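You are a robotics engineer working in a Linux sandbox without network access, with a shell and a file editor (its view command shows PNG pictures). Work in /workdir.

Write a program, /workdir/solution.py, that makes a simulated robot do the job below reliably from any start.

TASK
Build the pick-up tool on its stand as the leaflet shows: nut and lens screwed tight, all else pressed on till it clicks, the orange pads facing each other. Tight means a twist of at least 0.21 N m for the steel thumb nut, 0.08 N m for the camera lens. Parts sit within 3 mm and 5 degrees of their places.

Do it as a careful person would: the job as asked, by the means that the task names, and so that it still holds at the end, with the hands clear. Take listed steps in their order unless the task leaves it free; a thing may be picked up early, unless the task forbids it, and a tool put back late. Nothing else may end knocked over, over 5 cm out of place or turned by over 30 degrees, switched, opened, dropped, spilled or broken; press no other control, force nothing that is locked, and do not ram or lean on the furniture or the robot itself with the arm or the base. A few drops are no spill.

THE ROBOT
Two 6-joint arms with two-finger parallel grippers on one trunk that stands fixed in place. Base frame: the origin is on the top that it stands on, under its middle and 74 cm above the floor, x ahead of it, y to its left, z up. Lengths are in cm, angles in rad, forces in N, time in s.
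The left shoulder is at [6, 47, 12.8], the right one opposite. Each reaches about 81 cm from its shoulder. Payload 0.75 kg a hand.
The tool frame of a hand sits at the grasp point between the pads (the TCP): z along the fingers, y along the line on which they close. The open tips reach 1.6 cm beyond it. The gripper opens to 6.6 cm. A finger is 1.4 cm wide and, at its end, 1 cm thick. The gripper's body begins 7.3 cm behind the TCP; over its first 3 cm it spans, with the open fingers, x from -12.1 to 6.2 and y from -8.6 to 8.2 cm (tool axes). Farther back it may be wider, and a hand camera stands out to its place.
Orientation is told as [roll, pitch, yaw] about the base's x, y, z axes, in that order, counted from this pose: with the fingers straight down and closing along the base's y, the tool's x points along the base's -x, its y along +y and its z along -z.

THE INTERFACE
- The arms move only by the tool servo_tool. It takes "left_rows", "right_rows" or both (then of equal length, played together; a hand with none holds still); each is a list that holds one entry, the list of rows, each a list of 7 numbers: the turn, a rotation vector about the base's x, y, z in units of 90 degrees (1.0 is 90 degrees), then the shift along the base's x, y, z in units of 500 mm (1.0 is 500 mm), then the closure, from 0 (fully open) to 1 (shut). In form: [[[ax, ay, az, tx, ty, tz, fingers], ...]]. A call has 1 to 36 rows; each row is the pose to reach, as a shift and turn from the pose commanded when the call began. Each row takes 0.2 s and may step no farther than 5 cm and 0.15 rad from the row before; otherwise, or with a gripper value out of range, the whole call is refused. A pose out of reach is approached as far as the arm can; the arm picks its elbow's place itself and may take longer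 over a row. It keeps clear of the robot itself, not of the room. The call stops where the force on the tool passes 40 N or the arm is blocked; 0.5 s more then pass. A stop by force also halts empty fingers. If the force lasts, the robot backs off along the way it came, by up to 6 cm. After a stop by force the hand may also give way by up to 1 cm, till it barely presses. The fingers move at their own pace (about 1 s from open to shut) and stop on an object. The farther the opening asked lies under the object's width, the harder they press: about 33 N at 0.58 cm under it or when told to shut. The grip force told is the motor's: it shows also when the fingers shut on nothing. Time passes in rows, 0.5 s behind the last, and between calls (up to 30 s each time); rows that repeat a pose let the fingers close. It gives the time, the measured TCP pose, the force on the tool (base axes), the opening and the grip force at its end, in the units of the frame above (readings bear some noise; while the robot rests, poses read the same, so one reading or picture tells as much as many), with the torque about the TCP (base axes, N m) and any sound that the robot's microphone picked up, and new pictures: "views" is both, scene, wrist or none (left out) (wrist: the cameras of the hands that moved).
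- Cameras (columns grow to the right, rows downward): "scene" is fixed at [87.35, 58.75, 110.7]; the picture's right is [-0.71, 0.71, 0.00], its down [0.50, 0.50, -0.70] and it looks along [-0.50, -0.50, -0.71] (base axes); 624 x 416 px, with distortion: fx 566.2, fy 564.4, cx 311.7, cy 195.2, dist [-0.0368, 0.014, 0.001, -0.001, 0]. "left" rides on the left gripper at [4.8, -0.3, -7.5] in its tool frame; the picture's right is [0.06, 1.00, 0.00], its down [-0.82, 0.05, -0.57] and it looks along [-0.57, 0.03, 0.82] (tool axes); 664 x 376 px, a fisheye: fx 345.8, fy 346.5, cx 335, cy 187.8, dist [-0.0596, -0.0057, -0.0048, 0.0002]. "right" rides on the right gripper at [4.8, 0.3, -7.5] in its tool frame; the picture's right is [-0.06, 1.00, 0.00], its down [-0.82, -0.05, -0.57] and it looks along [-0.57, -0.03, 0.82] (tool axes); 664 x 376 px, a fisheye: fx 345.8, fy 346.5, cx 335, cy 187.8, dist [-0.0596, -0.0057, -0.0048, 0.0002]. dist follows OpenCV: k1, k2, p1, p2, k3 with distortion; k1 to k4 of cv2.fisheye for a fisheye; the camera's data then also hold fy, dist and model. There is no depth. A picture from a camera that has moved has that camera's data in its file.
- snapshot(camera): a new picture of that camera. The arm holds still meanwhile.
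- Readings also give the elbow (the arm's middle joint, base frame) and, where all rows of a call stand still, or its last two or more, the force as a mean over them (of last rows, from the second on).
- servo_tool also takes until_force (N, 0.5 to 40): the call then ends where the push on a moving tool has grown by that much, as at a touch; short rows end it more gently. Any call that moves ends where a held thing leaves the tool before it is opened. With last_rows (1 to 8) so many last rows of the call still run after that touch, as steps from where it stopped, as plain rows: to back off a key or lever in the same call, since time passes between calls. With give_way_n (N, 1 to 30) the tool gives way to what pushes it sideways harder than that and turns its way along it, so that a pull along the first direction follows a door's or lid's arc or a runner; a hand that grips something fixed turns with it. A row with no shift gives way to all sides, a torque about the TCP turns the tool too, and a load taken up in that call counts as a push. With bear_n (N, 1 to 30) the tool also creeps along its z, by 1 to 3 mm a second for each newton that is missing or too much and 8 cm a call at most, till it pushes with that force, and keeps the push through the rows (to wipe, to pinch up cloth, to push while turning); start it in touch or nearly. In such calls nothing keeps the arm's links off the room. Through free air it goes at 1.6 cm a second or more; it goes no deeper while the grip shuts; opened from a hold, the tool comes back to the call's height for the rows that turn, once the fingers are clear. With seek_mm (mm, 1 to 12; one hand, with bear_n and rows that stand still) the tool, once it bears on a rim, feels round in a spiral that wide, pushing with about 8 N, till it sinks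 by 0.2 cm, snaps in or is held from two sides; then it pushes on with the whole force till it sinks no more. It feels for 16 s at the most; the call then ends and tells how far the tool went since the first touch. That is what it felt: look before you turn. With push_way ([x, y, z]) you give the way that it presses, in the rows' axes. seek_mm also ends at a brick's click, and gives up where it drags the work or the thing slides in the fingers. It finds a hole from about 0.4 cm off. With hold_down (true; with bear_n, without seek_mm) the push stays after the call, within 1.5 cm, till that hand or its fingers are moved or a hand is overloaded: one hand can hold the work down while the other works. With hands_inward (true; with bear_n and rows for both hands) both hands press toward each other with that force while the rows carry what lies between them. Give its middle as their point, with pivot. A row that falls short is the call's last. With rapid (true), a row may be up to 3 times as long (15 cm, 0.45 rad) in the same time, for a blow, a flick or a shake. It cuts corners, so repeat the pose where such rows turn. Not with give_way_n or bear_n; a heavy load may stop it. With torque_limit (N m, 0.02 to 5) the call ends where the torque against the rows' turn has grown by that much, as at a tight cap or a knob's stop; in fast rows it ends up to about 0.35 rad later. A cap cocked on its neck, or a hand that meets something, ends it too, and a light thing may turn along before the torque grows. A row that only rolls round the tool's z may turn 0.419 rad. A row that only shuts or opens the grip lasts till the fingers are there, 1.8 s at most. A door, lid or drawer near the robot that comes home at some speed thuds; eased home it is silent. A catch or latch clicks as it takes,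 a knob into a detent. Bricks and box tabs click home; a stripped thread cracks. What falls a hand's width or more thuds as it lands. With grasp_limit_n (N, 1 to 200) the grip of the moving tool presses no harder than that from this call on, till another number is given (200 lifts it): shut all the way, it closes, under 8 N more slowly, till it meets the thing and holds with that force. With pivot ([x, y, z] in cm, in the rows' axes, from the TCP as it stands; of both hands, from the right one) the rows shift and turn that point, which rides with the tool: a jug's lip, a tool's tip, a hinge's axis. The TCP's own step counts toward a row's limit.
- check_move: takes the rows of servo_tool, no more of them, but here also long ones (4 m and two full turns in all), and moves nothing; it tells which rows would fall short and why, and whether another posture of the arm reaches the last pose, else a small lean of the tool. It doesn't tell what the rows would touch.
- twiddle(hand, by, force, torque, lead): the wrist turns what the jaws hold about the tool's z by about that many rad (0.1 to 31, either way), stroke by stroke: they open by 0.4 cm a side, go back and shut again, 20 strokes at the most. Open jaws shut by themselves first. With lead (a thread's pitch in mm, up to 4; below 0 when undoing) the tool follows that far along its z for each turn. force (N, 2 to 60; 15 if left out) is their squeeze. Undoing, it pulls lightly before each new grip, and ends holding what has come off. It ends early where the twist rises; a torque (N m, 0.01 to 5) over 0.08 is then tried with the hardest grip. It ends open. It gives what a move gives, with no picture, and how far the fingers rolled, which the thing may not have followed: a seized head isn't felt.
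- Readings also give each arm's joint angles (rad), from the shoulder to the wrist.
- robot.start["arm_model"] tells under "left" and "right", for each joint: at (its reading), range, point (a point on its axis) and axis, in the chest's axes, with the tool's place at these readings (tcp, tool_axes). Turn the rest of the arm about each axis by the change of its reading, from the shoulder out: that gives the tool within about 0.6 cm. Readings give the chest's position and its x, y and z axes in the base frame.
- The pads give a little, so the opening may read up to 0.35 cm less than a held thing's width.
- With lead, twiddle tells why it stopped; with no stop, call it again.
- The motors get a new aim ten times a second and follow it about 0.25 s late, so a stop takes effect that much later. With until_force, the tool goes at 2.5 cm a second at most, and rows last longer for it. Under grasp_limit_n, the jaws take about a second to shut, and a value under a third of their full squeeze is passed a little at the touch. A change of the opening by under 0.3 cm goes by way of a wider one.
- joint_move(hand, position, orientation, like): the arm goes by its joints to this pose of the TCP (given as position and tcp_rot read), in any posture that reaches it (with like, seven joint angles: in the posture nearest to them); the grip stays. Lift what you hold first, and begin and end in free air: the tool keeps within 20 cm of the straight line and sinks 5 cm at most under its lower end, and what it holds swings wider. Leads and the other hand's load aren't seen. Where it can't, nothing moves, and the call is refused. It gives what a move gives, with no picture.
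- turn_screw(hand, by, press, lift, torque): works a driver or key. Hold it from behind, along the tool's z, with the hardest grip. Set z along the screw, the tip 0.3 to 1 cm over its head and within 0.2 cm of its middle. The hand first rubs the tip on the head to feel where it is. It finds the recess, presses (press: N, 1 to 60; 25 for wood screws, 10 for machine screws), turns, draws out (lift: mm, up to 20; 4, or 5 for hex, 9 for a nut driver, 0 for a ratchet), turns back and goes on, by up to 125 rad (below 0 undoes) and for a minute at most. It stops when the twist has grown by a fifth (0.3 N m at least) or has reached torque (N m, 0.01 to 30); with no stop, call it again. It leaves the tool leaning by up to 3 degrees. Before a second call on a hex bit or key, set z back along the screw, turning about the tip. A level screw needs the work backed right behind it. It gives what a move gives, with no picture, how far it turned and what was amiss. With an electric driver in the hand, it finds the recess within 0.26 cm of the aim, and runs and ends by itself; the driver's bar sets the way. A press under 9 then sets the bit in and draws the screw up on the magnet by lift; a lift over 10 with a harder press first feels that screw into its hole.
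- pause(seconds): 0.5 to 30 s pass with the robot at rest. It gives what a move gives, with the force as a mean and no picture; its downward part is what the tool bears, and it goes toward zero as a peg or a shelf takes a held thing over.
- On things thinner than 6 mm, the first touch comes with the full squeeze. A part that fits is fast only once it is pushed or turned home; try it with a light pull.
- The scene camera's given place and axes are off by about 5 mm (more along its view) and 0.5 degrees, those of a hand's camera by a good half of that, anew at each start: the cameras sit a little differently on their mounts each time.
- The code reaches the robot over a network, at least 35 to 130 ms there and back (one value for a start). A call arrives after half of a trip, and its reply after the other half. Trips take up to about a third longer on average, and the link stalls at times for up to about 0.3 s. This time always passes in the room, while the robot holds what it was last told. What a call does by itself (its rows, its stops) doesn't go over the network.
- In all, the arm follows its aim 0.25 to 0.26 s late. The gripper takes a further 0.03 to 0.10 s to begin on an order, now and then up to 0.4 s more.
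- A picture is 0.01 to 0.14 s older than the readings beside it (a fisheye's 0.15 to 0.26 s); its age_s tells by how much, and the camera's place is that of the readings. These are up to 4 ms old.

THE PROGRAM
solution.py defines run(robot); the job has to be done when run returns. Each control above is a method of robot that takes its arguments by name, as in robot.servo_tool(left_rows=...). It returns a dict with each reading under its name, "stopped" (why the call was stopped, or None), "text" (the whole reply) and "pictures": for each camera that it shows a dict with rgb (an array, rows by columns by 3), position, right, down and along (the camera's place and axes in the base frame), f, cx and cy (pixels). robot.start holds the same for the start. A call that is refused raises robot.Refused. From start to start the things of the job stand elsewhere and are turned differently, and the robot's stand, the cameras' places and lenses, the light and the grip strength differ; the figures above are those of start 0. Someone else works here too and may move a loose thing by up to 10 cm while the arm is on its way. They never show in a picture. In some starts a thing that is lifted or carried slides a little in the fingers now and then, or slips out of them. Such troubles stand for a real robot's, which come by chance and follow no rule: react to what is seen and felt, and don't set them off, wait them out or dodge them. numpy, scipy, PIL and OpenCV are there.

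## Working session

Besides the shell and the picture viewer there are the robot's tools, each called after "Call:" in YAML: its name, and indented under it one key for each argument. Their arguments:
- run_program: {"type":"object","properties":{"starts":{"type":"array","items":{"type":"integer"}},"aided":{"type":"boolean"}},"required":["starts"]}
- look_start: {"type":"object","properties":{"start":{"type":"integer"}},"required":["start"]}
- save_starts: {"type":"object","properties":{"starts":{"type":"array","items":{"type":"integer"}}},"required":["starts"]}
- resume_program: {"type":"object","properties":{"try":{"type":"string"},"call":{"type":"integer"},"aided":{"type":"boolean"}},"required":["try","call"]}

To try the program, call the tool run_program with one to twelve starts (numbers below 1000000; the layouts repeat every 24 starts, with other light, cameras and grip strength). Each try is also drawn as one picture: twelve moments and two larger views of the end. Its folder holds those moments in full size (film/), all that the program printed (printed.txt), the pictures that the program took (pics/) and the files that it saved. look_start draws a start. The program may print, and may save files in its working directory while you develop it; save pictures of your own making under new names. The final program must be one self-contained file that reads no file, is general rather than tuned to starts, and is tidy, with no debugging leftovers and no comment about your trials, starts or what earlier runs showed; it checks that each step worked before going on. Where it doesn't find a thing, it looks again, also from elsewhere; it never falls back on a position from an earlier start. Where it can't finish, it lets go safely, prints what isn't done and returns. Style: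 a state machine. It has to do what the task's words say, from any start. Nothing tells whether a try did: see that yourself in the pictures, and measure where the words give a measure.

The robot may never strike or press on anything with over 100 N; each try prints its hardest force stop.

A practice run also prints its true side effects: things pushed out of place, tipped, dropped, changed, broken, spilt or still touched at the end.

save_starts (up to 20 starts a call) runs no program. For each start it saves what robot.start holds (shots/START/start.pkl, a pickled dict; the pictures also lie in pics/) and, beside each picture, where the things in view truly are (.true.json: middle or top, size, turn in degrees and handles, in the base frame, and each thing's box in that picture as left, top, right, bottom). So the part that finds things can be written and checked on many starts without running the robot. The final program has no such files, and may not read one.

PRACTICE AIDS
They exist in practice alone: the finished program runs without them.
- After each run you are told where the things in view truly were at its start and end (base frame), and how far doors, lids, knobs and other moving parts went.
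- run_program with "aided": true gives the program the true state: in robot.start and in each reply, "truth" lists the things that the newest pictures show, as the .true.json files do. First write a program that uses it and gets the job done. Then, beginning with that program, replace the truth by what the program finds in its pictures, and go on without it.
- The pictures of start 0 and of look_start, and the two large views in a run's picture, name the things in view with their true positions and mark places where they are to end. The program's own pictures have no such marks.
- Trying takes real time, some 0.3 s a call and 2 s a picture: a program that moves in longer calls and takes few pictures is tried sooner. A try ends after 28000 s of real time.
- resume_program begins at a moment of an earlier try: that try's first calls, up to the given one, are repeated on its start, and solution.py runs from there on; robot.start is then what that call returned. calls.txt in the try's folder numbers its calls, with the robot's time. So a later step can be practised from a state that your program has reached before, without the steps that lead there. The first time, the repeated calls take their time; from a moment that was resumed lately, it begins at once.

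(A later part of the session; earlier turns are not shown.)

```bash
cd /workdir && cat src/a_base.py src/b_shape.py src/b_models.py
```

```text
from collections import namedtuple
from enum import Enum
from functools import cache

import cv2
import numpy as np
from numpy.lib.stride_tricks import sliding_window_view
from scipy.linalg import block_diag
from scipy.ndimage import distance_transform_edt
from scipy.spatial.transform import Rotation

# ----------------------------------------------------------------------------------------
# Poses (4x4 matrices, cm) and twists (turn, shift)
# ----------------------------------------------------------------------------------------

DEG = np.pi / 180
X, Y, Z = np.eye(3)
DOWN = np.diag([-1.0, 1.0, -1.0])


def turn(vector):
    return cv2.Rodrigues(np.asarray(vector, float))[0]


def turn_vector(matrix):
    return Rotation.from_matrix(matrix).as_rotvec()


def pose(position=(0, 0, 0), rotation=None):
    out = np.eye(4)
    out[:3, 3] = position
    if rotation is not None:
        out[:3, :3] = rotation
    return out


def flat(x, y, z=0.0, yaw=0.0):
    return pose((x, y, z), turn(Z * yaw))


def inverse(p):
    return pose(-p[:3, :3].T @ p[:3, 3], p[:3, :3].T)


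def apply(p, points):
    return np.asarray(points, float) @ p[:3, :3].T + p[:3, 3]


def moved(p, twist):
    """The pose after a twist given in its own axes."""
    return p @ pose(twist[3:], turn(twist[:3]))


def twist_between(a, b):
    d = inverse(a) @ b
    return np.r_[turn_vector(d[:3, :3]), d[:3, 3]]


def adjoint(p):
    """Carries a twist from the axes of p into the axes that p is given in."""
    out = np.zeros((6, 6))
    out[:3, :3] = out[3:, 3:] = p[:3, :3]
    out[3:, :3] = np.cross(p[:3, 3], p[:3, :3].T).T
    return out


def yaw_of(p):
    return np.arctan2(p[1, 0], p[0, 0])


def wrap(angle, period=2 * np.pi):
    return (angle + period / 2) % period - period / 2


def unit(v):
    return v / (np.linalg.norm(v, axis=-1, keepdims=True) + 1e-12)


def spread(turns_deg, shifts):
    """Covariance of a twist from its standard deviations."""
    return np.diag(np.r_[np.ones(3) * turns_deg * DEG, np.ones(3) * shifts] ** 2)
# ----------------------------------------------------------------------------------------
# Solid models made of boxes and upright round pieces
# ----------------------------------------------------------------------------------------


def box(material, size_x, size_y, z0, z1, x=0.0, y=0.0):
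    return [(material, False, x, y, z0, z1, size_x / 2, size_y / 2)]


def disc(material, diameter, z0, z1, x=0.0, y=0.0, bore=0.0):
    return [(material, True, x, y, z0, z1, diameter / 2, bore / 2)]


def rim(material, size_x, size_y, wall, z0, z1, x=0.0, y=0.0):
    pieces = []
    for side in (-1, 1):
        pieces += box(material, size_x, wall, z0, z1, x, y + side * (size_y - wall) / 2)
        pieces += box(material, wall, size_y - 2 * wall, z0, z1, x + side * (size_x - wall) / 2, y)
    return pieces


class Shape:
    """Pieces that rays can be cast at, and whose edges can be listed for a point of view."""

    def __init__(self, pieces, step=0.2):
        self.pieces = pieces
        self.material = np.array([MATERIALS.index(p[0]) for p in pieces])
        self.round = np.array([p[1] for p in pieces])
        self.x, self.y, self.z0, self.z1, self.a, self.b = np.array([p[2:] for p in pieces], float).T
        half_y = np.where(self.round, self.a, self.b)
        self.lows = np.c_[self.x - self.a, self.y - half_y, self.z0]
        self.highs = np.c_[self.x + self.a, self.y + half_y, self.z1]
        self.low, self.high = self.lows.min(0), self.highs.max(0)
        self.radius = np.hypot(*np.maximum(-self.low, self.high)[:2])
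        self.corners = np.stack(np.meshgrid(*np.c_[self.low, self.high]), -1).reshape(-1, 3)
        self.hull = np.stack(np.meshgrid(*(np.linspace(*ends, int(np.ptp(ends) / 2) + 2)
                                           for ends in np.c_[self.low, self.high])), -1).reshape(-1, 3)
        volumes = (self.highs - self.lows).prod(1)
        self.middle = volumes @ (self.lows + self.highs) / 2 / volumes.sum()
        sides = self.high - self.low
        self.girth = np.sqrt((sides[0] * sides[1] + 0.4 * sides[2] * sides[:2].mean()) / np.pi)
        self.step = step
        self.fixed_edges = [edge for i in range(len(pieces)) for edge in self._edges(i)]

    def _line(self, start, end):
        n = max(1, round(np.linalg.norm(end - start) / self.step))
        share = (np.arange(n)[:, None] + 0.5) / n
        return np.c_[start + share * (end - start), np.tile(unit(end - start), (n, 1))]

    def _edges(self, i):
        """Rows of a point and the edge's direction there."""
        low, high = self.lows[i], self.highs[i]
        if self.round[i]:
            for radius in (r for r in (self.a[i], self.b[i]) if r > 0):
                n = max(10, round(2 * np.pi * radius / self.step))
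                c, s = np.cos(np.arange(n) * 2 * np.pi / n), np.sin(np.arange(n) * 2 * np.pi / n)
                for z in [high[2]] + [low[2]] * bool(high[2] - low[2] > 0.05):
                    yield np.c_[self.x[i] + radius * c, self.y[i] + radius * s, 0 * c + z, -s, c, 0 * c]
            return
        ends = [{high[k]} if high[k] - low[k] < 0.05 else {low[k], high[k]} for k in range(3)]
        for k in range(3):
            for u in ends[(k + 1) % 3] if len(ends[k]) > 1 else ():
                for v in ends[(k + 2) % 3]:
                    yield self._line(np.roll([low[k], u, v], k), np.roll([high[k], u, v], k))

    def edges(self, eye):
        rows = list(self.fixed_edges)
        for i in np.flatnonzero(self.round & (self.z1 - self.z0 > 0.15)):
            away = eye[:2] - (self.x[i], self.y[i])
            if np.hypot(*away) > self.a[i] * 1.01:
                for side in (-1, 1):
                    angle = np.arctan2(away[1], away[0]) + side * np.arccos(self.a[i] / np.hypot(*away))
                    foot = np.array([self.x[i] + self.a[i] * np.cos(angle),
                                     self.y[i] + self.a[i] * np.sin(angle), self.z0[i]])
                    rows.append(self._line(foot, foot + Z * (self.z1[i] - self.z0[i])))
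        rows = np.vstack(rows)
        return rows[:, :3], rows[:, 3:]

    def cast(self, eye, rays):
        """For each ray: how many of its lengths away it hits, which piece, and which face (2 is level)."""
        rays = np.where(np.abs(rays) < 1e-9, 1e-9, rays).T.astype(np.float32, order="C")
        t0, t1 = ((ends - eye).T.astype(np.float32)[..., None] / rays[:, None] for ends in (self.lows, self.highs))
        near, far = np.minimum(t0, t1), np.maximum(t0, t1)
        enter, leave = near.max(0), far.min(0)
        k = self.round
        if k.any():
            offset = (eye[:2] - np.c_[self.x[k], self.y[k]]).astype(np.float32)
            square = rays[0] ** 2 + rays[1] ** 2
            middle = -(offset @ rays[:2]) / square
            miss = (offset[:, :1] * rays[1] - offset[:, 1:] * rays[0]) ** 2 / square
            outer, inner = (np.sqrt(np.maximum(np.float32(r[k, None] ** 2) - miss, 0) / square) for r in (self.a, self.b))
            start = np.maximum(near[2, k], middle - outer)
            enter[k] = np.where(np.abs(start - middle) < inner, middle + inner, start)
            leave[k] = np.minimum(far[2, k], middle + outer)
        enter[(enter >= leave) | (enter < 0)] = np.inf
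        piece, each = enter.argmin(0), np.arange(rays.shape[1])
        reach = enter[piece, each]
        return reach, piece, np.where(reach == near[2, piece, each], 2, ~k[piece] & (reach == near[1, piece, each]))

    def lowest(self, rotation):
        """The height of the lowest point when the shape is turned so."""
        up, half = rotation[2], (self.highs - self.lows) / 2
        across = np.where(self.round, self.a * np.hypot(*up[:2]), half[:, :2] @ np.abs(up[:2]))
        return ((self.lows + half) @ up - half[:, 2] * abs(up[2]) - across).min()

    def distance(self, points, stretch=1):
        """How far each point is from the shape, taken as reaching down to the bench; heights count stretched."""
        dx, dy = np.abs(points[:, :1] - self.x), np.abs(points[:, 1:2] - self.y)
        ex, ey = dx - self.a, dy - self.b
        beside = np.where(self.round, np.hypot(dx, dy) - self.a,
                          np.hypot(np.maximum(ex, 0), np.maximum(ey, 0)) + np.minimum(np.maximum(ex, ey), 0))
        above = (points[:, 2:] - self.z1) * stretch
        return (np.hypot(np.maximum(beside, 0), np.maximum(above, 0)) + np.minimum(np.maximum(beside, above), 0)).min(1)
TABLE_COLOUR = np.array([110.0, 140.0, 170.0])
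COLOURS = {  # side, top
    "alu": ((90, 91, 92), (172, 173, 176)),
    "grey": ((70, 72, 75), (119, 122, 123)),
    "steel": ((70, 84, 98), (178, 180, 180)),
    "stand": ((45, 53, 63), (75, 85, 100)),
    "black": ((28, 33, 38), (52, 55, 57)),
    "white": ((140, 148, 153), (215, 223, 234)),
    "red": ((115, 38, 41), (175, 68, 66)),
    "blue": ((33, 65, 135), (66, 108, 192)),
    "green": ((35, 90, 52), (70, 153, 92)),
    "orange": ((165, 85, 40), (190, 118, 66)),
    "brass": ((80, 78, 45), (168, 142, 68)),
    "yellow": ((138, 133, 36), (175, 170, 75)),
    "glass": ((62, 67, 110), (62, 67, 110)),
    "slate": ((58, 73, 93), (128, 136, 148)),
    "socket": ((33, 34, 35), (68, 70, 71)),
    "hole": ((50, 50, 53), (50, 50, 53)),
}
MATERIALS = list(COLOURS)
FACE_COLOURS = np.array(list(COLOURS.values()), float)


def both(make):
    return make(-1) + make(1)


def coupling(colour):
    return disc("steel", 1.39, 0, 1.44) + disc(colour, 1.39, 1.44, 2.5) + disc("hole", 0.56, 2.5, 2.51)


def nipple(colour, x):
    return disc(colour, 1.76, 0.8, 0.82, x, -3.8) + disc("brass", 0.6, 0.8, 1.7, x, -3.8)


STAND_TOP = 4.3
MODELS = {
    "stand": (box("stand", 16.3, 9.0, 0, 0.8) + disc("stand", 4.7, 0.8, 3.45) + disc("steel", 6.2, 3.45, STAND_TOP)
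              + disc("steel", 0.6, STAND_TOP, 7.96) + disc("steel", 0.44, STAND_TOP, 5.55, 0, 2.6)
              + box("yellow", 7.0, 1.25, 0.8, 0.81, 0, -3.6)
              + both(lambda s: box("stand", 0.95, 7.95, 0.8, STAND_TOP, 7.2 * s)
                     + box("stand", 2.0, 1.8, 0, 0.35, 9.15 * s))),
    "plate": (box("alu", 19, 9.6, 0, 0.8) + disc("alu", 3.8, 0.8, 2.4) + disc("hole", 0.66, 2.4, 2.41)
              + disc("hole", 0.6, 0.8, 0.81, 0, 2.6) + nipple("red", -2.6) + nipple("blue", 0.8)
              + rim("alu", 4.7, 4.7, 0.3, 0.8, 1.4, -6.6) + rim("alu", 5.9, 3.3, 0.3, 0.8, 1.4, 6.2, -1.8)
              + rim("alu", 5.7, 2.5, 0.3, 0.8, 1.4, 6.2, 3.3)),
    "nut": disc("steel", 1.6, 0, 0.7) + disc("steel", 2.75, 0.7, 1.9) + disc("hole", 0.64, 1.9, 1.91),
    "blue coupling": coupling("blue"),
    "red coupling": coupling("red"),
    "vacuum block": (box("brass", 5, 1.8, 0, 2.33)
                     + both(lambda s: disc("steel", 1.0, 2.33, 5.39, 1.6 * s) + disc("steel", 0.44, 5.39, 6.1, 1.6 * s))),
    "gripper body": (box("slate", 5.2, 2.6, 0, 4.0)
                     + both(lambda s: rim("socket", 1.64, 2.04, 0.28, 4.0, 4.8, 1.6 * s)
                            + box("black", 3.8, 0.02, 2.2, 2.8, 0, 1.3 * s))),
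    "camera": (box("black", 4, 4, 0, 4.42) + disc("steel", 3.42, 4.42, 5.0, bore=2.58)
               + both(lambda s: box("yellow", 2.65, 0.02, 1.94, 3.17, 0, 2 * s)
                      + box("yellow", 0.02, 2.65, 1.94, 3.17, 2 * s))),
    "lens": (disc("black", 2.5, 0, 0.83) + disc("black", 3.87, 0.83, 2.09) + disc("black", 3.35, 2.09, 3.3)
             + disc("black", 3.35, 3.3, 3.6, bore=2.84) + disc("glass", 2.84, 3.3, 3.31)),
    "cup": disc("green", 1.34, 0, 1.14) + disc("green", 1.52, 1.14, 1.71) + disc("green", 1.82, 1.71, 1.9),
    "finger": box("steel", 0.98, 1.38, 0, 4.4) + box("orange", 0.31, 1.38, 2.87, 4.4, 0.645),
    "ring light": (disc("black", 5.78, 0, 0.94, bore=3.5) + disc("black", 5.1, 0.94, 1.6, bore=3.5)
                   + disc("yellow", 4.65, 1.6, 1.61, bore=3.96)),
    "diffuser": disc("white", 5.77, 0, 0.75, bore=5.3) + disc("white", 5.77, 0.75, 1.1, bore=3.15),
    "rest": box("grey", 9, 4, 0, 0.45) + both(lambda s: rim("grey", 1.8, 2.25, 0.3, 0.45, 1.4, 2.15 * s)),
    "pole": disc("alu", 11.5, 0, 4.5) + disc("black", 9.5, 4.5, 12) + disc("slate", 6, 12, 90),
    "arm base": disc("black", 20, 0, 1.5) + disc("black", 14, 1.5, 17),
}
SHAPES = {kind: Shape(pieces) for kind, pieces in MODELS.items()}
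```

```bash
cd /workdir && cat src/c_view.py src/d_kin.py src/e_belief.py
```

```text
# ----------------------------------------------------------------------------------------
# Pictures, and fitting a model's edges to them
# ----------------------------------------------------------------------------------------


class Lens:
    """The fisheye model of a hand's camera."""

    def __init__(self, picture):
        self.focal = np.array([picture["f"], picture["fy"]], float)
        self.centre = np.array([picture["cx"], picture["cy"]], float)
        self.dist = np.array(picture["dist"], float)
        self.height, self.width = picture["rgb"].shape[:2]
        self.angles = np.linspace(0, 1.25, 600)
        self.radii = self._radius(self.angles)
        self.grid = np.dstack(np.meshgrid(np.arange(self.width), np.arange(self.height))).astype(float)
        self.grid_rays = self.rays(self.grid)

    def _radius(self, angle):
        s = angle * angle
        k = self.dist
        return angle * (1 + s * (k[0] + s * (k[1] + s * (k[2] + s * k[3]))))

    def project(self, points):
        r = np.hypot(points[..., 0], points[..., 1]) + 1e-12
        scale = self._radius(np.minimum(np.arctan2(r, points[..., 2]), 1.4)) / r
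        return points[..., :2] * scale[..., None] * self.focal + self.centre

    def rays(self, pixels):
        d = (np.asarray(pixels, float) - self.centre) / self.focal
        r = np.hypot(d[..., 0], d[..., 1]) + 1e-12
        angle = np.interp(r, self.radii, self.angles)
        return np.concatenate([d * (np.sin(angle) / r)[..., None], np.cos(angle)[..., None]], -1)


def sample(image, pixels, how=cv2.INTER_LINEAR):
    """The image's values at an array of pixel positions; zero outside it."""
    rows = np.asarray(pixels, np.float32).reshape(-1, 2)
    padded = np.zeros((-(-max(len(rows), 1) // 256) * 256, 2), np.float32)
    padded[:len(rows)] = rows
    values = cv2.remap(image, padded.reshape(-1, 256, 2), None, how)
    return values.reshape(len(padded), -1)[:len(rows)].reshape(np.shape(pixels)[:-1] + image.shape[2:])


class View:
    """One picture of a hand's camera, with its colours scaled so that the bench has a set colour."""

    FINGER = [[(0.55, -0.03, 1.65), (-0.6, -0.03, 1.65), (0.55, 0.15, 1.65), (-0.9, -0.03, -6.5),
               (0.9, 3.3, -3.8), (0.9, 3.3, -7.0), (1.3, 0.0, -7.0)],
              [(1.3, 0.7, -3.6), (2.0, 0.7, -3.9), (2.9, 0.7, -5.2), (1.3, 3.2, -3.6), (2.0, 2.6, -3.9),
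               (2.9, 2.3, -5.2), (2.9, 0.1, -7.4), (2.9, 4.0, -7.4), (0.9, 0.0, -6.0)]]

    def __init__(self, picture, lens, mount, opening):
        self.lens = lens
        self.clear = self._clear_part(mount, opening)
        rgb = picture["rgb"].astype(np.float32)
        some = rgb[::4, ::4][self.clear[::4, ::4] > 0]
        bluish = some[(some[:, 2] > 1.12 * some[:, 0] + 4) & (some[:, 1] > some[:, 0]) & (some[:, 1] > 70)]
        bench = np.median(bluish if len(bluish) > 200 else some, axis=0)
        self.image = rgb * (TABLE_COLOUR / bench).astype(np.float32)
        smooth = cv2.GaussianBlur(self.image, (0, 0), 0.6)
        self.slope_x = cv2.Scharr(smooth, cv2.CV_32F, 1, 0, scale=1 / 32)
        self.slope_y = cv2.Scharr(smooth, cv2.CV_32F, 0, 1, scale=1 / 32)

    def _clear_part(self, mount, opening):
        """The part of the picture that neither the fingers nor the lens's rim hide."""
        lens = self.lens
        clear = (lens.grid_rays[..., 2] > np.cos(1.03)).astype(np.uint8)
        share = np.linspace(0, 1, 8)[:, None, None, None]
        for side in (-1, 1):
            for corners in self.FINGER:
                corners = apply(inverse(mount), (np.array(corners) + (0, opening / 2, 0)) * (1, side, 1))
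                pixels = lens.project(corners[:, None] * share + corners * (1 - share)).reshape(-1, 2)
                cv2.fillConvexPoly(clear, cv2.convexHull(pixels.round().astype(np.int32)), 0)
        return cv2.erode(clear, np.ones((7, 7), np.uint8), borderValue=0)


class Outline:
    """The edge points of a shape that a view can see, with the colour step expected across each."""

    def __init__(self, view, shape, seen_at, hiders=(), on_table=False):
        lens = view.lens
        back = inverse(seen_at)
        eye = back[:3, 3]
        points, along = shape.edges(eye)
        local = apply(seen_at, points)
        pixels = lens.project(local)
        keep = sample(view.clear, pixels, cv2.INTER_NEAREST) > 0
        points, along, local, pixels = points[keep], along[keep], local[keep], pixels[keep]
        distance = np.linalg.norm(local, axis=1)
        keep = shape.cast(eye, unit(points - eye))[0] > distance - 0.08
        stretch = lens.project(local + 0.01 * along @ seen_at[:3, :3].T) - pixels
        normals = unit(stretch)[:, ::-1] * (1, -1)
        sides, depths = [], []
        for side in (-1, 1):
            reach, piece, face = shape.cast(eye, lens.rays(pixels + side * 1.2 * normals) @ seen_at[:3, :3])
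            sides.append(np.where(np.isfinite(reach), shape.material[piece] * 3 + face, -1))
            depths.append(np.minimum(reach, 1e3))
            for other, other_at in hiders:
                rays = lens.rays(pixels + side * 3 * normals) @ other_at[:3, :3]
                keep &= other.cast(inverse(other_at)[:3, 3], rays)[0] > distance
        keep &= (sides[0] != sides[1]) | (np.abs(depths[0] - depths[1]) > 1)
        colours = [np.where((s < 0)[:, None], TABLE_COLOUR, FACE_COLOURS[s // 3, 1 * (s % 3 == 2)]) for s in sides]
        known = (sides[0] // 3 != sides[1] // 3) & (on_table | (np.minimum(*sides) >= 0))
        contrast = (colours[1] - colours[0]) * known[:, None]
        self.contrast = (unit(contrast) * (np.linalg.norm(contrast, axis=1, keepdims=True) > 60))[keep]
        self.weight = np.minimum(np.linalg.norm(stretch, axis=1) * 100 * shape.step / 4, 1)[keep]
        self.points, self.pixels, self.normals = points[keep], pixels[keep], normals[keep]

    def strength(self, view, shifts):
        """How strong a matching edge the picture has at each point, for each shift of the points."""
        at = self.pixels[:, None] + shifts
        slope = (sample(view.slope_x, at) * self.normals[:, :1, None]
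                 + sample(view.slope_y, at) * self.normals[:, 1:, None])
        size = np.linalg.norm(slope, axis=2)
        agree = np.einsum("nsc,nc->ns", slope, self.contrast) / (size + 1e-6)
        agree = np.where(self.contrast.any(1)[:, None], np.clip(0.6 + agree, 0.1, 1), 1)
        return size * agree * (sample(view.clear, at, cv2.INTER_NEAREST) > 0)


def pixel_jacobian(lens, seen_at, points):
    """How the points' pixels move with a twist of the shape."""
    local = apply(seen_at, points)
    pixels = lens.project(local)
    by_shift = np.stack([(lens.project(local + 1e-4 * seen_at[:3, k]) - pixels) / 1e-4 for k in range(3)], 2)
    return np.concatenate([np.cross(points[:, None], by_shift), by_shift], 2)


class Fit:
    """A shape's pose in a camera's frame, refined on the picture's edges from a guess with a covariance."""

    NOISE = 1.2

    def __init__(self, view, shape, guess, doubt, search=0, hiders=(), on_table=False, start=None):
        self.view, self.guess, self.prior = view, guess, np.linalg.inv(doubt)
        self.seen_at = guess if start is None else start
        self.information, self.pull, self.support, self.count = np.zeros((6, 6)), np.zeros(6), 0.0, 0.0
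        for stage, widths in enumerate([()] * bool(search) + [(4, 3, 2.5, 2), (2, 1.5, 1.2, 1), (1, 0.8, 0.7, 0.7)]):
            self.outline = Outline(view, shape, self.seen_at, hiders, on_table)
            if len(self.outline.points) < 8:
                self.support = 0.0
                return
            if widths:
                self._refine(widths)
            else:
                self._search(search)
        self.doubt = np.linalg.inv(self.prior + self.information)

    def _search(self, reach):
        """Slides the whole outline over the picture and takes the best place."""
        outline = self.outline
        steps = np.arange(-reach, reach + 0.1, 1.5)
        shifts = np.dstack(np.meshgrid(steps, steps)).reshape(-1, 2)
        few = np.linspace(0, len(outline.points) - 1, min(160, len(outline.points))).astype(int)
        for name in ("points", "pixels", "normals", "contrast", "weight"):
            setattr(outline, name, getattr(outline, name)[few])
        strength = outline.strength(self.view, shifts)
        score = outline.weight @ (strength / (strength + 8))
        best = shifts[np.argmax(score * (1 - 0.15 * (shifts ** 2).sum(1) / reach ** 2))]
        jacobian = pixel_jacobian(self.view.lens, self.seen_at, outline.points).reshape(-1, 6) / np.sqrt(len(few))
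        wanted = np.tile(best, len(few)) / np.sqrt(len(few))
        step = np.linalg.solve(jacobian.T @ jacobian + self.prior, jacobian.T @ wanted)
        self.seen_at = moved(self.seen_at, step)

    def _refine(self, widths):
        outline, lens = self.outline, self.view.lens
        offsets = np.arange(-2.5 * widths[0] - 1, 2.5 * widths[0] + 1.1, 0.5)
        profile = outline.strength(self.view, outline.normals[:, None] * offsets[:, None])
        before, here, after = profile[:, :-2], profile[:, 1:-1], profile[:, 2:]
        peak = (here > before) & (here >= after) & (here > 1.5)
        place = offsets[1:-1] + 0.25 * (before - after) / np.minimum(before - 2 * here + after, -1e-6) * peak
        worth = peak * here ** 2 / (here ** 2 + 6.0 ** 2)
        for width in widths:
            jacobian = np.einsum("nk,nkj->nj", outline.normals, pixel_jacobian(lens, self.seen_at, outline.points))
            now = ((lens.project(apply(self.seen_at, outline.points)) - outline.pixels) * outline.normals).sum(1)
            miss = place - now[:, None]
            belief = worth * np.exp(-0.5 * (miss / width) ** 2)
            total = belief.sum(1) + 1e-9
            weight = outline.weight * total / (total + 0.25)
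            residual = (belief * miss).sum(1) / total
            scaled = jacobian.T * weight / max(self.NOISE, width) ** 2
            self.information = scaled @ jacobian
            step = np.linalg.solve(self.information + self.prior,
                                   scaled @ residual + self.prior @ twist_between(self.seen_at, self.guess))
            self.pull = scaled @ residual - self.information @ step
            self.seen_at = moved(self.seen_at, step)
        self.count = outline.weight.sum()
        self.support = outline.weight @ belief.max(1) / self.count
        self.residual, self.weight = residual, weight
# ----------------------------------------------------------------------------------------
# The arm's kinematics (six joints; the left arm's turning joints are mirrored to the right's sense)
# ----------------------------------------------------------------------------------------

UPPER_ARM = np.array([5.95, 0.0, 30.0])
FOREARM = 30.0
HAND = 19.98


def chain(shoulder, q):
    """The tool's pose, and a point on and the direction of each joint's axis."""
    waist = turn(Z * q[0])
    upper = waist @ turn(Y * q[1])
    fore = upper @ turn(Y * q[2])
    rolled = fore @ turn(Z * q[3])
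    tool = rolled @ turn(Y * q[4]) @ turn(Z * q[5])
    elbow = shoulder + upper @ UPPER_ARM
    wrist = elbow + fore[:, 2] * FOREARM
    points = np.array([shoulder, shoulder, elbow, wrist, wrist, wrist])
    axes = np.array([Z, waist[:, 1], waist[:, 1], fore[:, 2], rolled[:, 1], tool[:, 2]])
    return pose(wrist + tool[:, 2] * HAND, tool), points, axes


def joints_for(shoulder, tool):
    wrist = tool[:3, 3] - tool[:3, 2] * HAND - shoulder
    upper, slant = np.linalg.norm(UPPER_ARM), np.arctan2(UPPER_ARM[0], UPPER_ARM[2])
    bend = np.arccos(np.clip((wrist @ wrist - upper ** 2 - FOREARM ** 2) / (2 * upper * FOREARM), -1, 1))
    lift = (np.arctan2(np.hypot(*wrist[:2]), wrist[2]) - slant
            - np.arctan2(FOREARM * np.sin(bend), upper + FOREARM * np.cos(bend)))
    waist = np.arctan2(wrist[1], wrist[0])
    rest = (turn(Z * waist) @ turn(Y * (lift + bend + slant))).T @ tool[:3, :3]
    return np.array([waist, lift, bend + slant, np.arctan2(rest[1, 2], rest[0, 2]),
                     np.arccos(np.clip(rest[2, 2], -1, 1)), np.arctan2(rest[2, 1], -rest[2, 0])])
# ----------------------------------------------------------------------------------------
# What is believed about the arms' errors and the things' poses: one Kalman filter
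# ----------------------------------------------------------------------------------------


class Belief:
    def __init__(self):
        self.cov = np.zeros((0, 0))
        self.slots = {}

    def reset(self, owner, cov):
        """Forgets all about an owner's errors but this covariance."""
        if owner not in self.slots:
            self.slots[owner] = np.arange(len(cov)) + len(self.cov)
            self.cov = np.pad(self.cov, (0, len(cov)))
        self.evolve(owner, np.zeros(len(cov)), cov)

    def evolve(self, owner, kept, noise):
        slot = self.slots[owner]
        self.cov[slot] *= kept[:, None]
        self.cov[:, slot] *= kept
        self.cov[np.ix_(slot, slot)] += noise

    def forget(self, owner):
        gone = self.slots.pop(owner)
        self.cov = np.delete(np.delete(self.cov, gone, 0), gone, 1)
        self.slots = {other: slot - len(gone) * (slot[0] > gone[0]) for other, slot in self.slots.items()}

    def doubt(self, jacobians):
        slot, jacobian = self._stack(jacobians)
        return jacobian @ self.cov[np.ix_(slot, slot)] @ jacobian.T

    def learn(self, jacobians, information, pull):
        """Takes in a measurement, given as its information matrix and its pull on the prediction."""
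        slot, jacobian = self._stack(jacobians)
        cross = self.cov[:, slot] @ jacobian.T
        gain = cross @ np.linalg.inv(np.eye(len(pull)) + information @ jacobian @ cross[slot])
        self.cov -= gain @ information @ cross.T
        self.cov = (self.cov + self.cov.T) / 2
        change = gain @ pull
        for owner, slot in self.slots.items():
            owner.correct(change[slot])

    def _stack(self, jacobians):
        return np.concatenate([self.slots[owner] for owner in jacobians]), np.hstack(list(jacobians.values()))


class Thing:
    """A part or a fixture. Its pose is in the base frame, or in the tool frame of the arm that holds it.

    Its base is the thing that it has been put on, if any.
    """

    def __init__(self, kind, at):
        self.kind, self.at, self.shape = kind, at, SHAPES[kind]
        self.holder, self.base, self.evidence, self.support = None, None, 0.0, 0.0

    def correct(self, twist):
        self.at = moved(self.at, twist)

    def footprint(self):
        """An upright shape that encloses the thing, and its pose."""
        if self.at[2, 2] > 0.95:
            return self.shape, self.at
        axis = self.at[:2, 2] if self.at[2, 2] > -0.9 else self.at[:2, 0]
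        level = flat(*self.at[:2, 3], 0, np.arctan2(axis[1], axis[0]))
        corners = apply(inverse(level) @ self.at, self.shape.corners)
        low, high = corners.min(0), corners.max(0)
        return Shape(box("black", *(high - low)[:2], 0, high[2], *(high + low)[:2] / 2), 9), level


def gap(a, b):
    """The distance between the circles that enclose two things' feet."""
    return np.linalg.norm((a.at - b.at)[:2, 3]) - a.shape.radius - b.shape.radius
```

```bash
cd /workdir && cat src/f_arm.py src/g_measure.py
```

```text
# ----------------------------------------------------------------------------------------
# An arm: readings, its camera, and motion in spite of soft joints
# ----------------------------------------------------------------------------------------

FULL_OPENING = 6.6
MOST_ROWS = 36


class Trouble(Exception):
    """A step did not go as it should."""


class Arm:
    DEAD_BAND = np.array([5, 10, 4.5, 3, 2.5, 5]) * 1e-3
    STIFFNESS = np.array([43, 265, 227, 10.4, 37, 10.4])
    OFFSETS = np.array([1.5, 1.5, 1.5, 1.5, 1.5, 4.0]) * DEG
    WOBBLE = np.array([0.06, 0.08, 0.08, 0.15, 0.15, 0.2]) * DEG

    def __init__(self, robot, side, belief):
        self.robot, self.side, self.belief = robot, side, belief
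        self.sign = 1 if side == "left" else -1
        self.shoulder = np.array([6.0, 47.0 * self.sign, 12.8])
        self.lens = Lens(robot.start["pictures"][side])
        axes = np.array([[0.06 * self.sign, 0.998, 0], [-0.817, 0.049 * self.sign, -0.575],
                         [-0.574, 0.034 * self.sign, 0.818]]).T
        self.mount = pose((4.75, -0.29 * self.sign, -7.55), Rotation.from_matrix(axes).as_matrix())
        self.offsets, self.wobble, self.lead, self.sag = np.zeros((4, 6))
        self.closure, self.q, self.held, self.width, self.clicks = 0.0, None, None, 0.0, 0
        belief.reset(self, block_diag(np.diag(self.OFFSETS ** 2), np.diag(self.WOBBLE ** 2), spread(0.3, 0.25)))
        self.take(robot.start)
        self.aim = joints_for(self.shoulder, pose(robot.start[side + "_position"], DOWN))
        self.free = True

    def correct(self, change):
        self.offsets = self.offsets + change[:6]
        self.wobble = self.wobble + change[6:12]
        self.mount = moved(self.mount, change[12:])

    def take(self, reply):
        """Notes the readings; the farther the joints have moved, the less is known of their wobble."""
        side = self.side
        rotation = Rotation.from_euler("xyz", reply[side + "_tcp_rot"]).as_matrix() @ DOWN
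        q = joints_for(self.shoulder, pose(reply[side + "_position"], rotation))
        if self.q is not None:
            way = np.abs(q - self.q)
            kept = np.exp(-way / 0.15 - way.max() / 0.6)
            self.wobble = self.wobble * kept
            noise = np.r_[np.ones(6) * way.max() * (0.015 * DEG) ** 2, (1 - kept ** 2) * self.WOBBLE ** 2, np.zeros(6)]
            self.belief.evolve(self, np.r_[np.ones(6), kept, np.ones(6)], np.diag(noise))
        self.q, self.reply = q, reply
        self.opening = reply[side + "_gripper_width"]
        return reply

    @property
    def tool(self):
        return self.tool_at(self.q)

    def tool_at(self, q):
        return chain(self.shoulder, q + self.offsets + self.wobble)[0]

    def joints(self, tool):
        """The readings at which the tool truly has this pose."""
        return joints_for(self.shoulder, tool) - self.offsets - self.wobble

    def joint_twists(self, frame):
        """How the tool moves with each joint, as twists in the axes of a frame."""
        _, points, axes = chain(self.shoulder, self.q + self.offsets + self.wobble)
        return adjoint(inverse(frame)) @ np.c_[axes, np.cross(points, axes)].T

    def sight(self, thing):
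        """The thing's pose as the camera should see it, and how that depends on what the belief holds."""
        if thing.holder is self:
            seen_at, by_joints = inverse(self.mount) @ thing.at, np.zeros((6, 6))
        else:
            seen_at, by_joints = inverse(self.tool @ self.mount) @ thing.at, self.joint_twists(thing.at)
        return seen_at, {thing: np.eye(6), self: -np.hstack([by_joints, by_joints, adjoint(inverse(seen_at))])}

    def look(self):
        picture = self.robot.snapshot(camera=self.side)["pictures"][self.side]
        return View(picture, self.lens, self.mount, self.opening)

    def rows(self, path):
        start = chain(self.shoulder, self.aim)[0]
        rows, before = [], np.zeros(3)
        for q in path:
            tool = chain(self.shoulder, q)[0]
            vector = turn_vector(tool[:3, :3] @ start[:3, :3].T)
            before = min(vector, vector - 2 * np.pi * unit(vector), key=lambda v: np.linalg.norm(v - before))
            rows.append(np.r_[before / (np.pi / 2), (tool[:3, 3] - start[:3, 3]) / 50, self.closure].tolist())
        return {self.side + "_rows": [rows]}

    def paced(self, start, stops, share=1.0):
        """The stops, with as many rows between them as keep each step within a share of what a row may take."""
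        path = []
        for end in stops:
            tools = [chain(self.shoulder, q)[0] for q in np.linspace(start, end, 2 + int(np.abs(end - start).max() / 0.2))]
            steps = np.array([twist_between(a, b) for a, b in zip(tools, tools[1:])])
            turning = 0.4 if np.abs(end - start)[:5].max() < 1e-9 else 0.14
            longest = max(np.linalg.norm(steps[:, :3], axis=1).max() / turning, np.linalg.norm(steps[:, 3:], axis=1).max() / 4.6)
            path += list(np.linspace(start, end, 2 + int(len(steps) * longest / share))[1:])
            start = end
        return path

    def play(self, path, **options):
        """Moves the joints' aim along a path; true if it was run to its end."""
        path = self.paced(self.aim, path)
        for first in range(0, len(path), MOST_ROWS):
            part = path[first:first + MOST_ROWS]
            reply = self.take(self.robot.servo_tool(**self.rows(part), views="none", **options))
            stopped = bool(reply["stopped"]) or "out of reach" in reply["text"]
            self.aim, self.free = self.q if stopped else part[-1], False
            heard = reply.get("heard") or ""
            self.clicks += heard.count("snap") - heard.count("pop")
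            if self.held and not self.grips():
                raise Trouble(f"the {self.held.kind} slipped out of the {self.side} hand")
            if stopped:
                return False
        return True

    def grips(self):
        return self.opening > 0.55 * self.width

    def aims(self, path):
        """The aims that take the joints along a path: ahead of them by their sag and their dead band."""
        if self.free:
            self.sag = self.aim - self.q - self.lead
        aims = []
        for before, q in zip([self.q] + path, path):
            self.lead = np.clip(self.lead + 3 * (q - before), -self.DEAD_BAND, self.DEAD_BAND)
            aims.append(q + self.lead + self.sag)
        return aims

    def follow(self, path, holds=1, **options):
        """Moves the joints along a path in free air; true if they got to its end."""
        aims = self.aims(path)
        self.free = self.play(aims + aims[-1:] * holds, **options)
        return self.free

    def load(self, force, point):
        """How far the aim must be from the joints for the hand to push down with this force at a point."""
        return -self.joint_twists(pose(point))[5] * force / 100 / self.STIFFNESS

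    def ramp(self, aim, rows, holds=1, **options):
        return self.play(list(np.linspace(self.aim, aim, rows + 1)[1:]) + [aim] * holds, **options)

    def roll(self, angle, rows=1, holds=0, **options):
        return self.ramp(self.aim + np.r_[np.zeros(5), angle], rows, holds, **options)

    def reset_aim(self):
        """Makes the aim known again by naming a pose outright."""
        goal = chain(self.shoulder, self.q + self.sag)[0]
        angles = Rotation.from_matrix(goal[:3, :3] @ DOWN).as_euler("xyz")
        aim = self.q + self.sag
        self.take(self.robot.joint_move(hand=self.side, position=goal[:3, 3].tolist(), orientation=angles.tolist(),
                                        like=list(self.reply[self.side + "_joint angles"])))
        self.aim, self.free = aim, False

    def line(self, goal, step, start=None):
        """Joint readings along a straight line to a pose."""
        start = self.tool if start is None else start
        shift, turning = goal[:3, 3] - start[:3, 3], turn_vector(goal[:3, :3] @ start[:3, :3].T)
        n = int(max(np.linalg.norm(shift) / step, np.linalg.norm(turning) / 0.11)) + 1
        return [self.joints(pose(start[:3, 3] + shift * k / n, turn(turning * k / n) @ start[:3, :3]))
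                for k in range(1, n + 1)]

    def glide(self, goal, step=3.0, **options):
        return self.follow(self.line(goal, step), **options)

    def can_follow(self, path):
        few = [path[k] + self.sag for k in np.unique(np.linspace(0, len(path) - 1, 30).astype(int))]
        try:
            return "every row is in reach" in self.robot.check_move(**self.rows(few))["text"]
        except self.robot.Refused:
            return False

    def hold(self, rows, **options):
        free = self.free
        done = self.play([self.aim] * rows, **options)
        self.free = free and done
        return done

    def grip(self, opening, **options):
        self.set_jaws(opening)
        return self.hold(1, **options)

    def set_jaws(self, opening):
        """Sets the opening that the next rows ask for."""
        self.closure = float(np.clip(1 - opening / FULL_OPENING, 0, 1))
# ----------------------------------------------------------------------------------------
# Measuring with a hand's camera
# ----------------------------------------------------------------------------------------


def model_doubt(shape, seen_at):
    """What a fit may be off by however many edge points agree."""
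    middle = pose((shape.low + shape.high) / 2)
    ray = inverse(seen_at @ middle)[:3, 3]
    distance, ray = np.linalg.norm(ray), unit(ray)
    pixel = distance / 346
    share = (0.3 * pixel + 0.008) / (shape.high - shape.low).max()
    shifts = np.eye(3) * (0.25 * pixel + 0.005) ** 2 + np.outer(ray, ray) * (distance * share) ** 2
    return adjoint(middle) @ block_diag(np.eye(3) * (1.5 * share) ** 2, shifts) @ adjoint(middle).T


def in_view(view, shape, seen_at):
    """The share of a shape's bounding box that the picture shows."""
    grid = np.stack(np.meshgrid(*np.linspace(shape.low, shape.high, 4).T), -1).reshape(-1, 3)
    return sample(view.clear, view.lens.project(apply(seen_at, grid)), cv2.INTER_NEAREST).mean()


def try_fit(arm, view, thing, others=(), extra_doubt=0):
    guess, jacobians = arm.sight(thing)
    doubt = arm.belief.doubt(jacobians) + model_doubt(thing.shape, guess) + extra_doubt
    by_twist = pixel_jacobian(arm.lens, guess, np.array([(thing.shape.low + thing.shape.high) / 2]))[0]
    reach = 3 * np.sqrt(np.linalg.eigvalsh(by_twist @ doubt @ by_twist.T)[-1])
    hiders = [(other.shape, arm.sight(other)[0]) for other in others if other is not thing]
    return Fit(view, thing.shape, guess, doubt, min(reach, 45) * (reach > 4), hiders,
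               thing.holder is None and thing.base is None)


def take_in(arm, thing, fit):
    guess, jacobians = arm.sight(thing)
    soften = np.linalg.inv(np.eye(6) + fit.information @ model_doubt(thing.shape, guess))
    pull = fit.information @ twist_between(guess, fit.seen_at) + fit.pull
    arm.belief.learn(jacobians, soften @ fit.information, soften @ pull)


FINGER_EDGES = np.array([[(0.91, 0, 1.5), (-0.09, 0, 1.5)], [(-0.09, 0, 1.5), (-0.86, 0, -3.0)],
                         [(1.75, 1.08, -2.0), (0.91, 0.06, 1.5)]])


def sight_fingers(arm, view):
    """Finds how the camera sits on the hand from the outline of the open fingers; true if it matched."""
    ends = np.vstack([FINGER_EDGES + (0, arm.opening / 2, 0), (FINGER_EDGES + (0, arm.opening / 2, 0))[:, ::-1] * (1, -1, 1)])
    share = np.linspace(0.12, 0.88, 14)[:, None, None]
    points = (ends[:, 0] + share * (ends[:, 1] - ends[:, 0])).reshape(-1, 3)
    along = np.tile(ends[:, 1] - ends[:, 0], (len(share), 1))
    dark = cv2.GaussianBlur(np.minimum(view.image.mean(2), 105), (0, 0), 0.6)
    seen_at = guess = inverse(arm.mount)
    jacobians = {arm: np.hstack([np.zeros((6, 12)), -adjoint(arm.mount)])}
    prior = np.linalg.inv(4 * arm.belief.doubt(jacobians))
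    for reach in (24, 16, 10, 6, 4, 2, 2):
        pixels = arm.lens.project(apply(seen_at, points))
        normals = unit(arm.lens.project(apply(seen_at, points + 0.01 * along)) - pixels)[:, ::-1] * (1, -1)
        offsets = np.arange(-reach, reach + 0.1, 0.25)
        at = pixels[:, None] + normals[:, None] * offsets[:, None]
        step = sample(dark, at - 0.7 * normals[:, None]) - sample(dark, at + 0.7 * normals[:, None])
        miss, sharp = offsets[step.argmax(1)], step.max(1) > 7
        jacobian = np.einsum("nk,nkj->nj", normals, pixel_jacobian(arm.lens, seen_at, points))
        scaled = jacobian.T * sharp / (1 + (miss / (0.4 * reach)) ** 2)
        information = scaled @ jacobian
        seen_at = moved(seen_at, np.linalg.solve(information + prior, scaled @ miss + prior @ twist_between(seen_at, guess)))
    if np.mean(sharp & (np.abs(miss) < 0.8)) < 0.8:
        return False
    information = np.linalg.solve(np.eye(6) + information @ spread(0.6, 0.04), information)
    arm.belief.learn(jacobians, information, information @ twist_between(guess, seen_at))
    return True


GOOD_FIT = 0.45


def resting_doubt(at, tilt, yaw, shift, height):
    """The covariance of a thing's pose from its standard deviations about and along the base's axes."""
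    carry = adjoint(pose((0, 0, 0), at[:3, :3].T))
    return carry @ spread([tilt, tilt, yaw], [shift, shift, height]) @ carry.T


def looseness(thing):
    """How far a thing may have slid in the jaws, or been nudged where it stands."""
    if thing.holder is None:
        return resting_doubt(thing.at, *((4, 2, 0.15, 0.25) if thing.base else (0.3, 4, 0.3, 0.03)))
    carry = adjoint(inverse(thing.at))
    return carry @ spread([1, 7, 2], [0.35, 0.04, 0.35]) @ carry.T


def track(arm, view, thing, others, loose=None):
    """Refines the belief on a thing that should be in view; gives the share of its edges that were found."""
    fit = try_fit(arm, view, thing, others)
    if loose is not None:
        wide = try_fit(arm, view, thing, others, loose)
        if wide.support > max(fit.support + 0.04, GOOD_FIT):
            arm.belief.evolve(thing, np.ones(6), loose)
            fit = wide
    if fit.support > GOOD_FIT and fit.count > 8:
        take_in(arm, thing, fit)
    return fit.support
```

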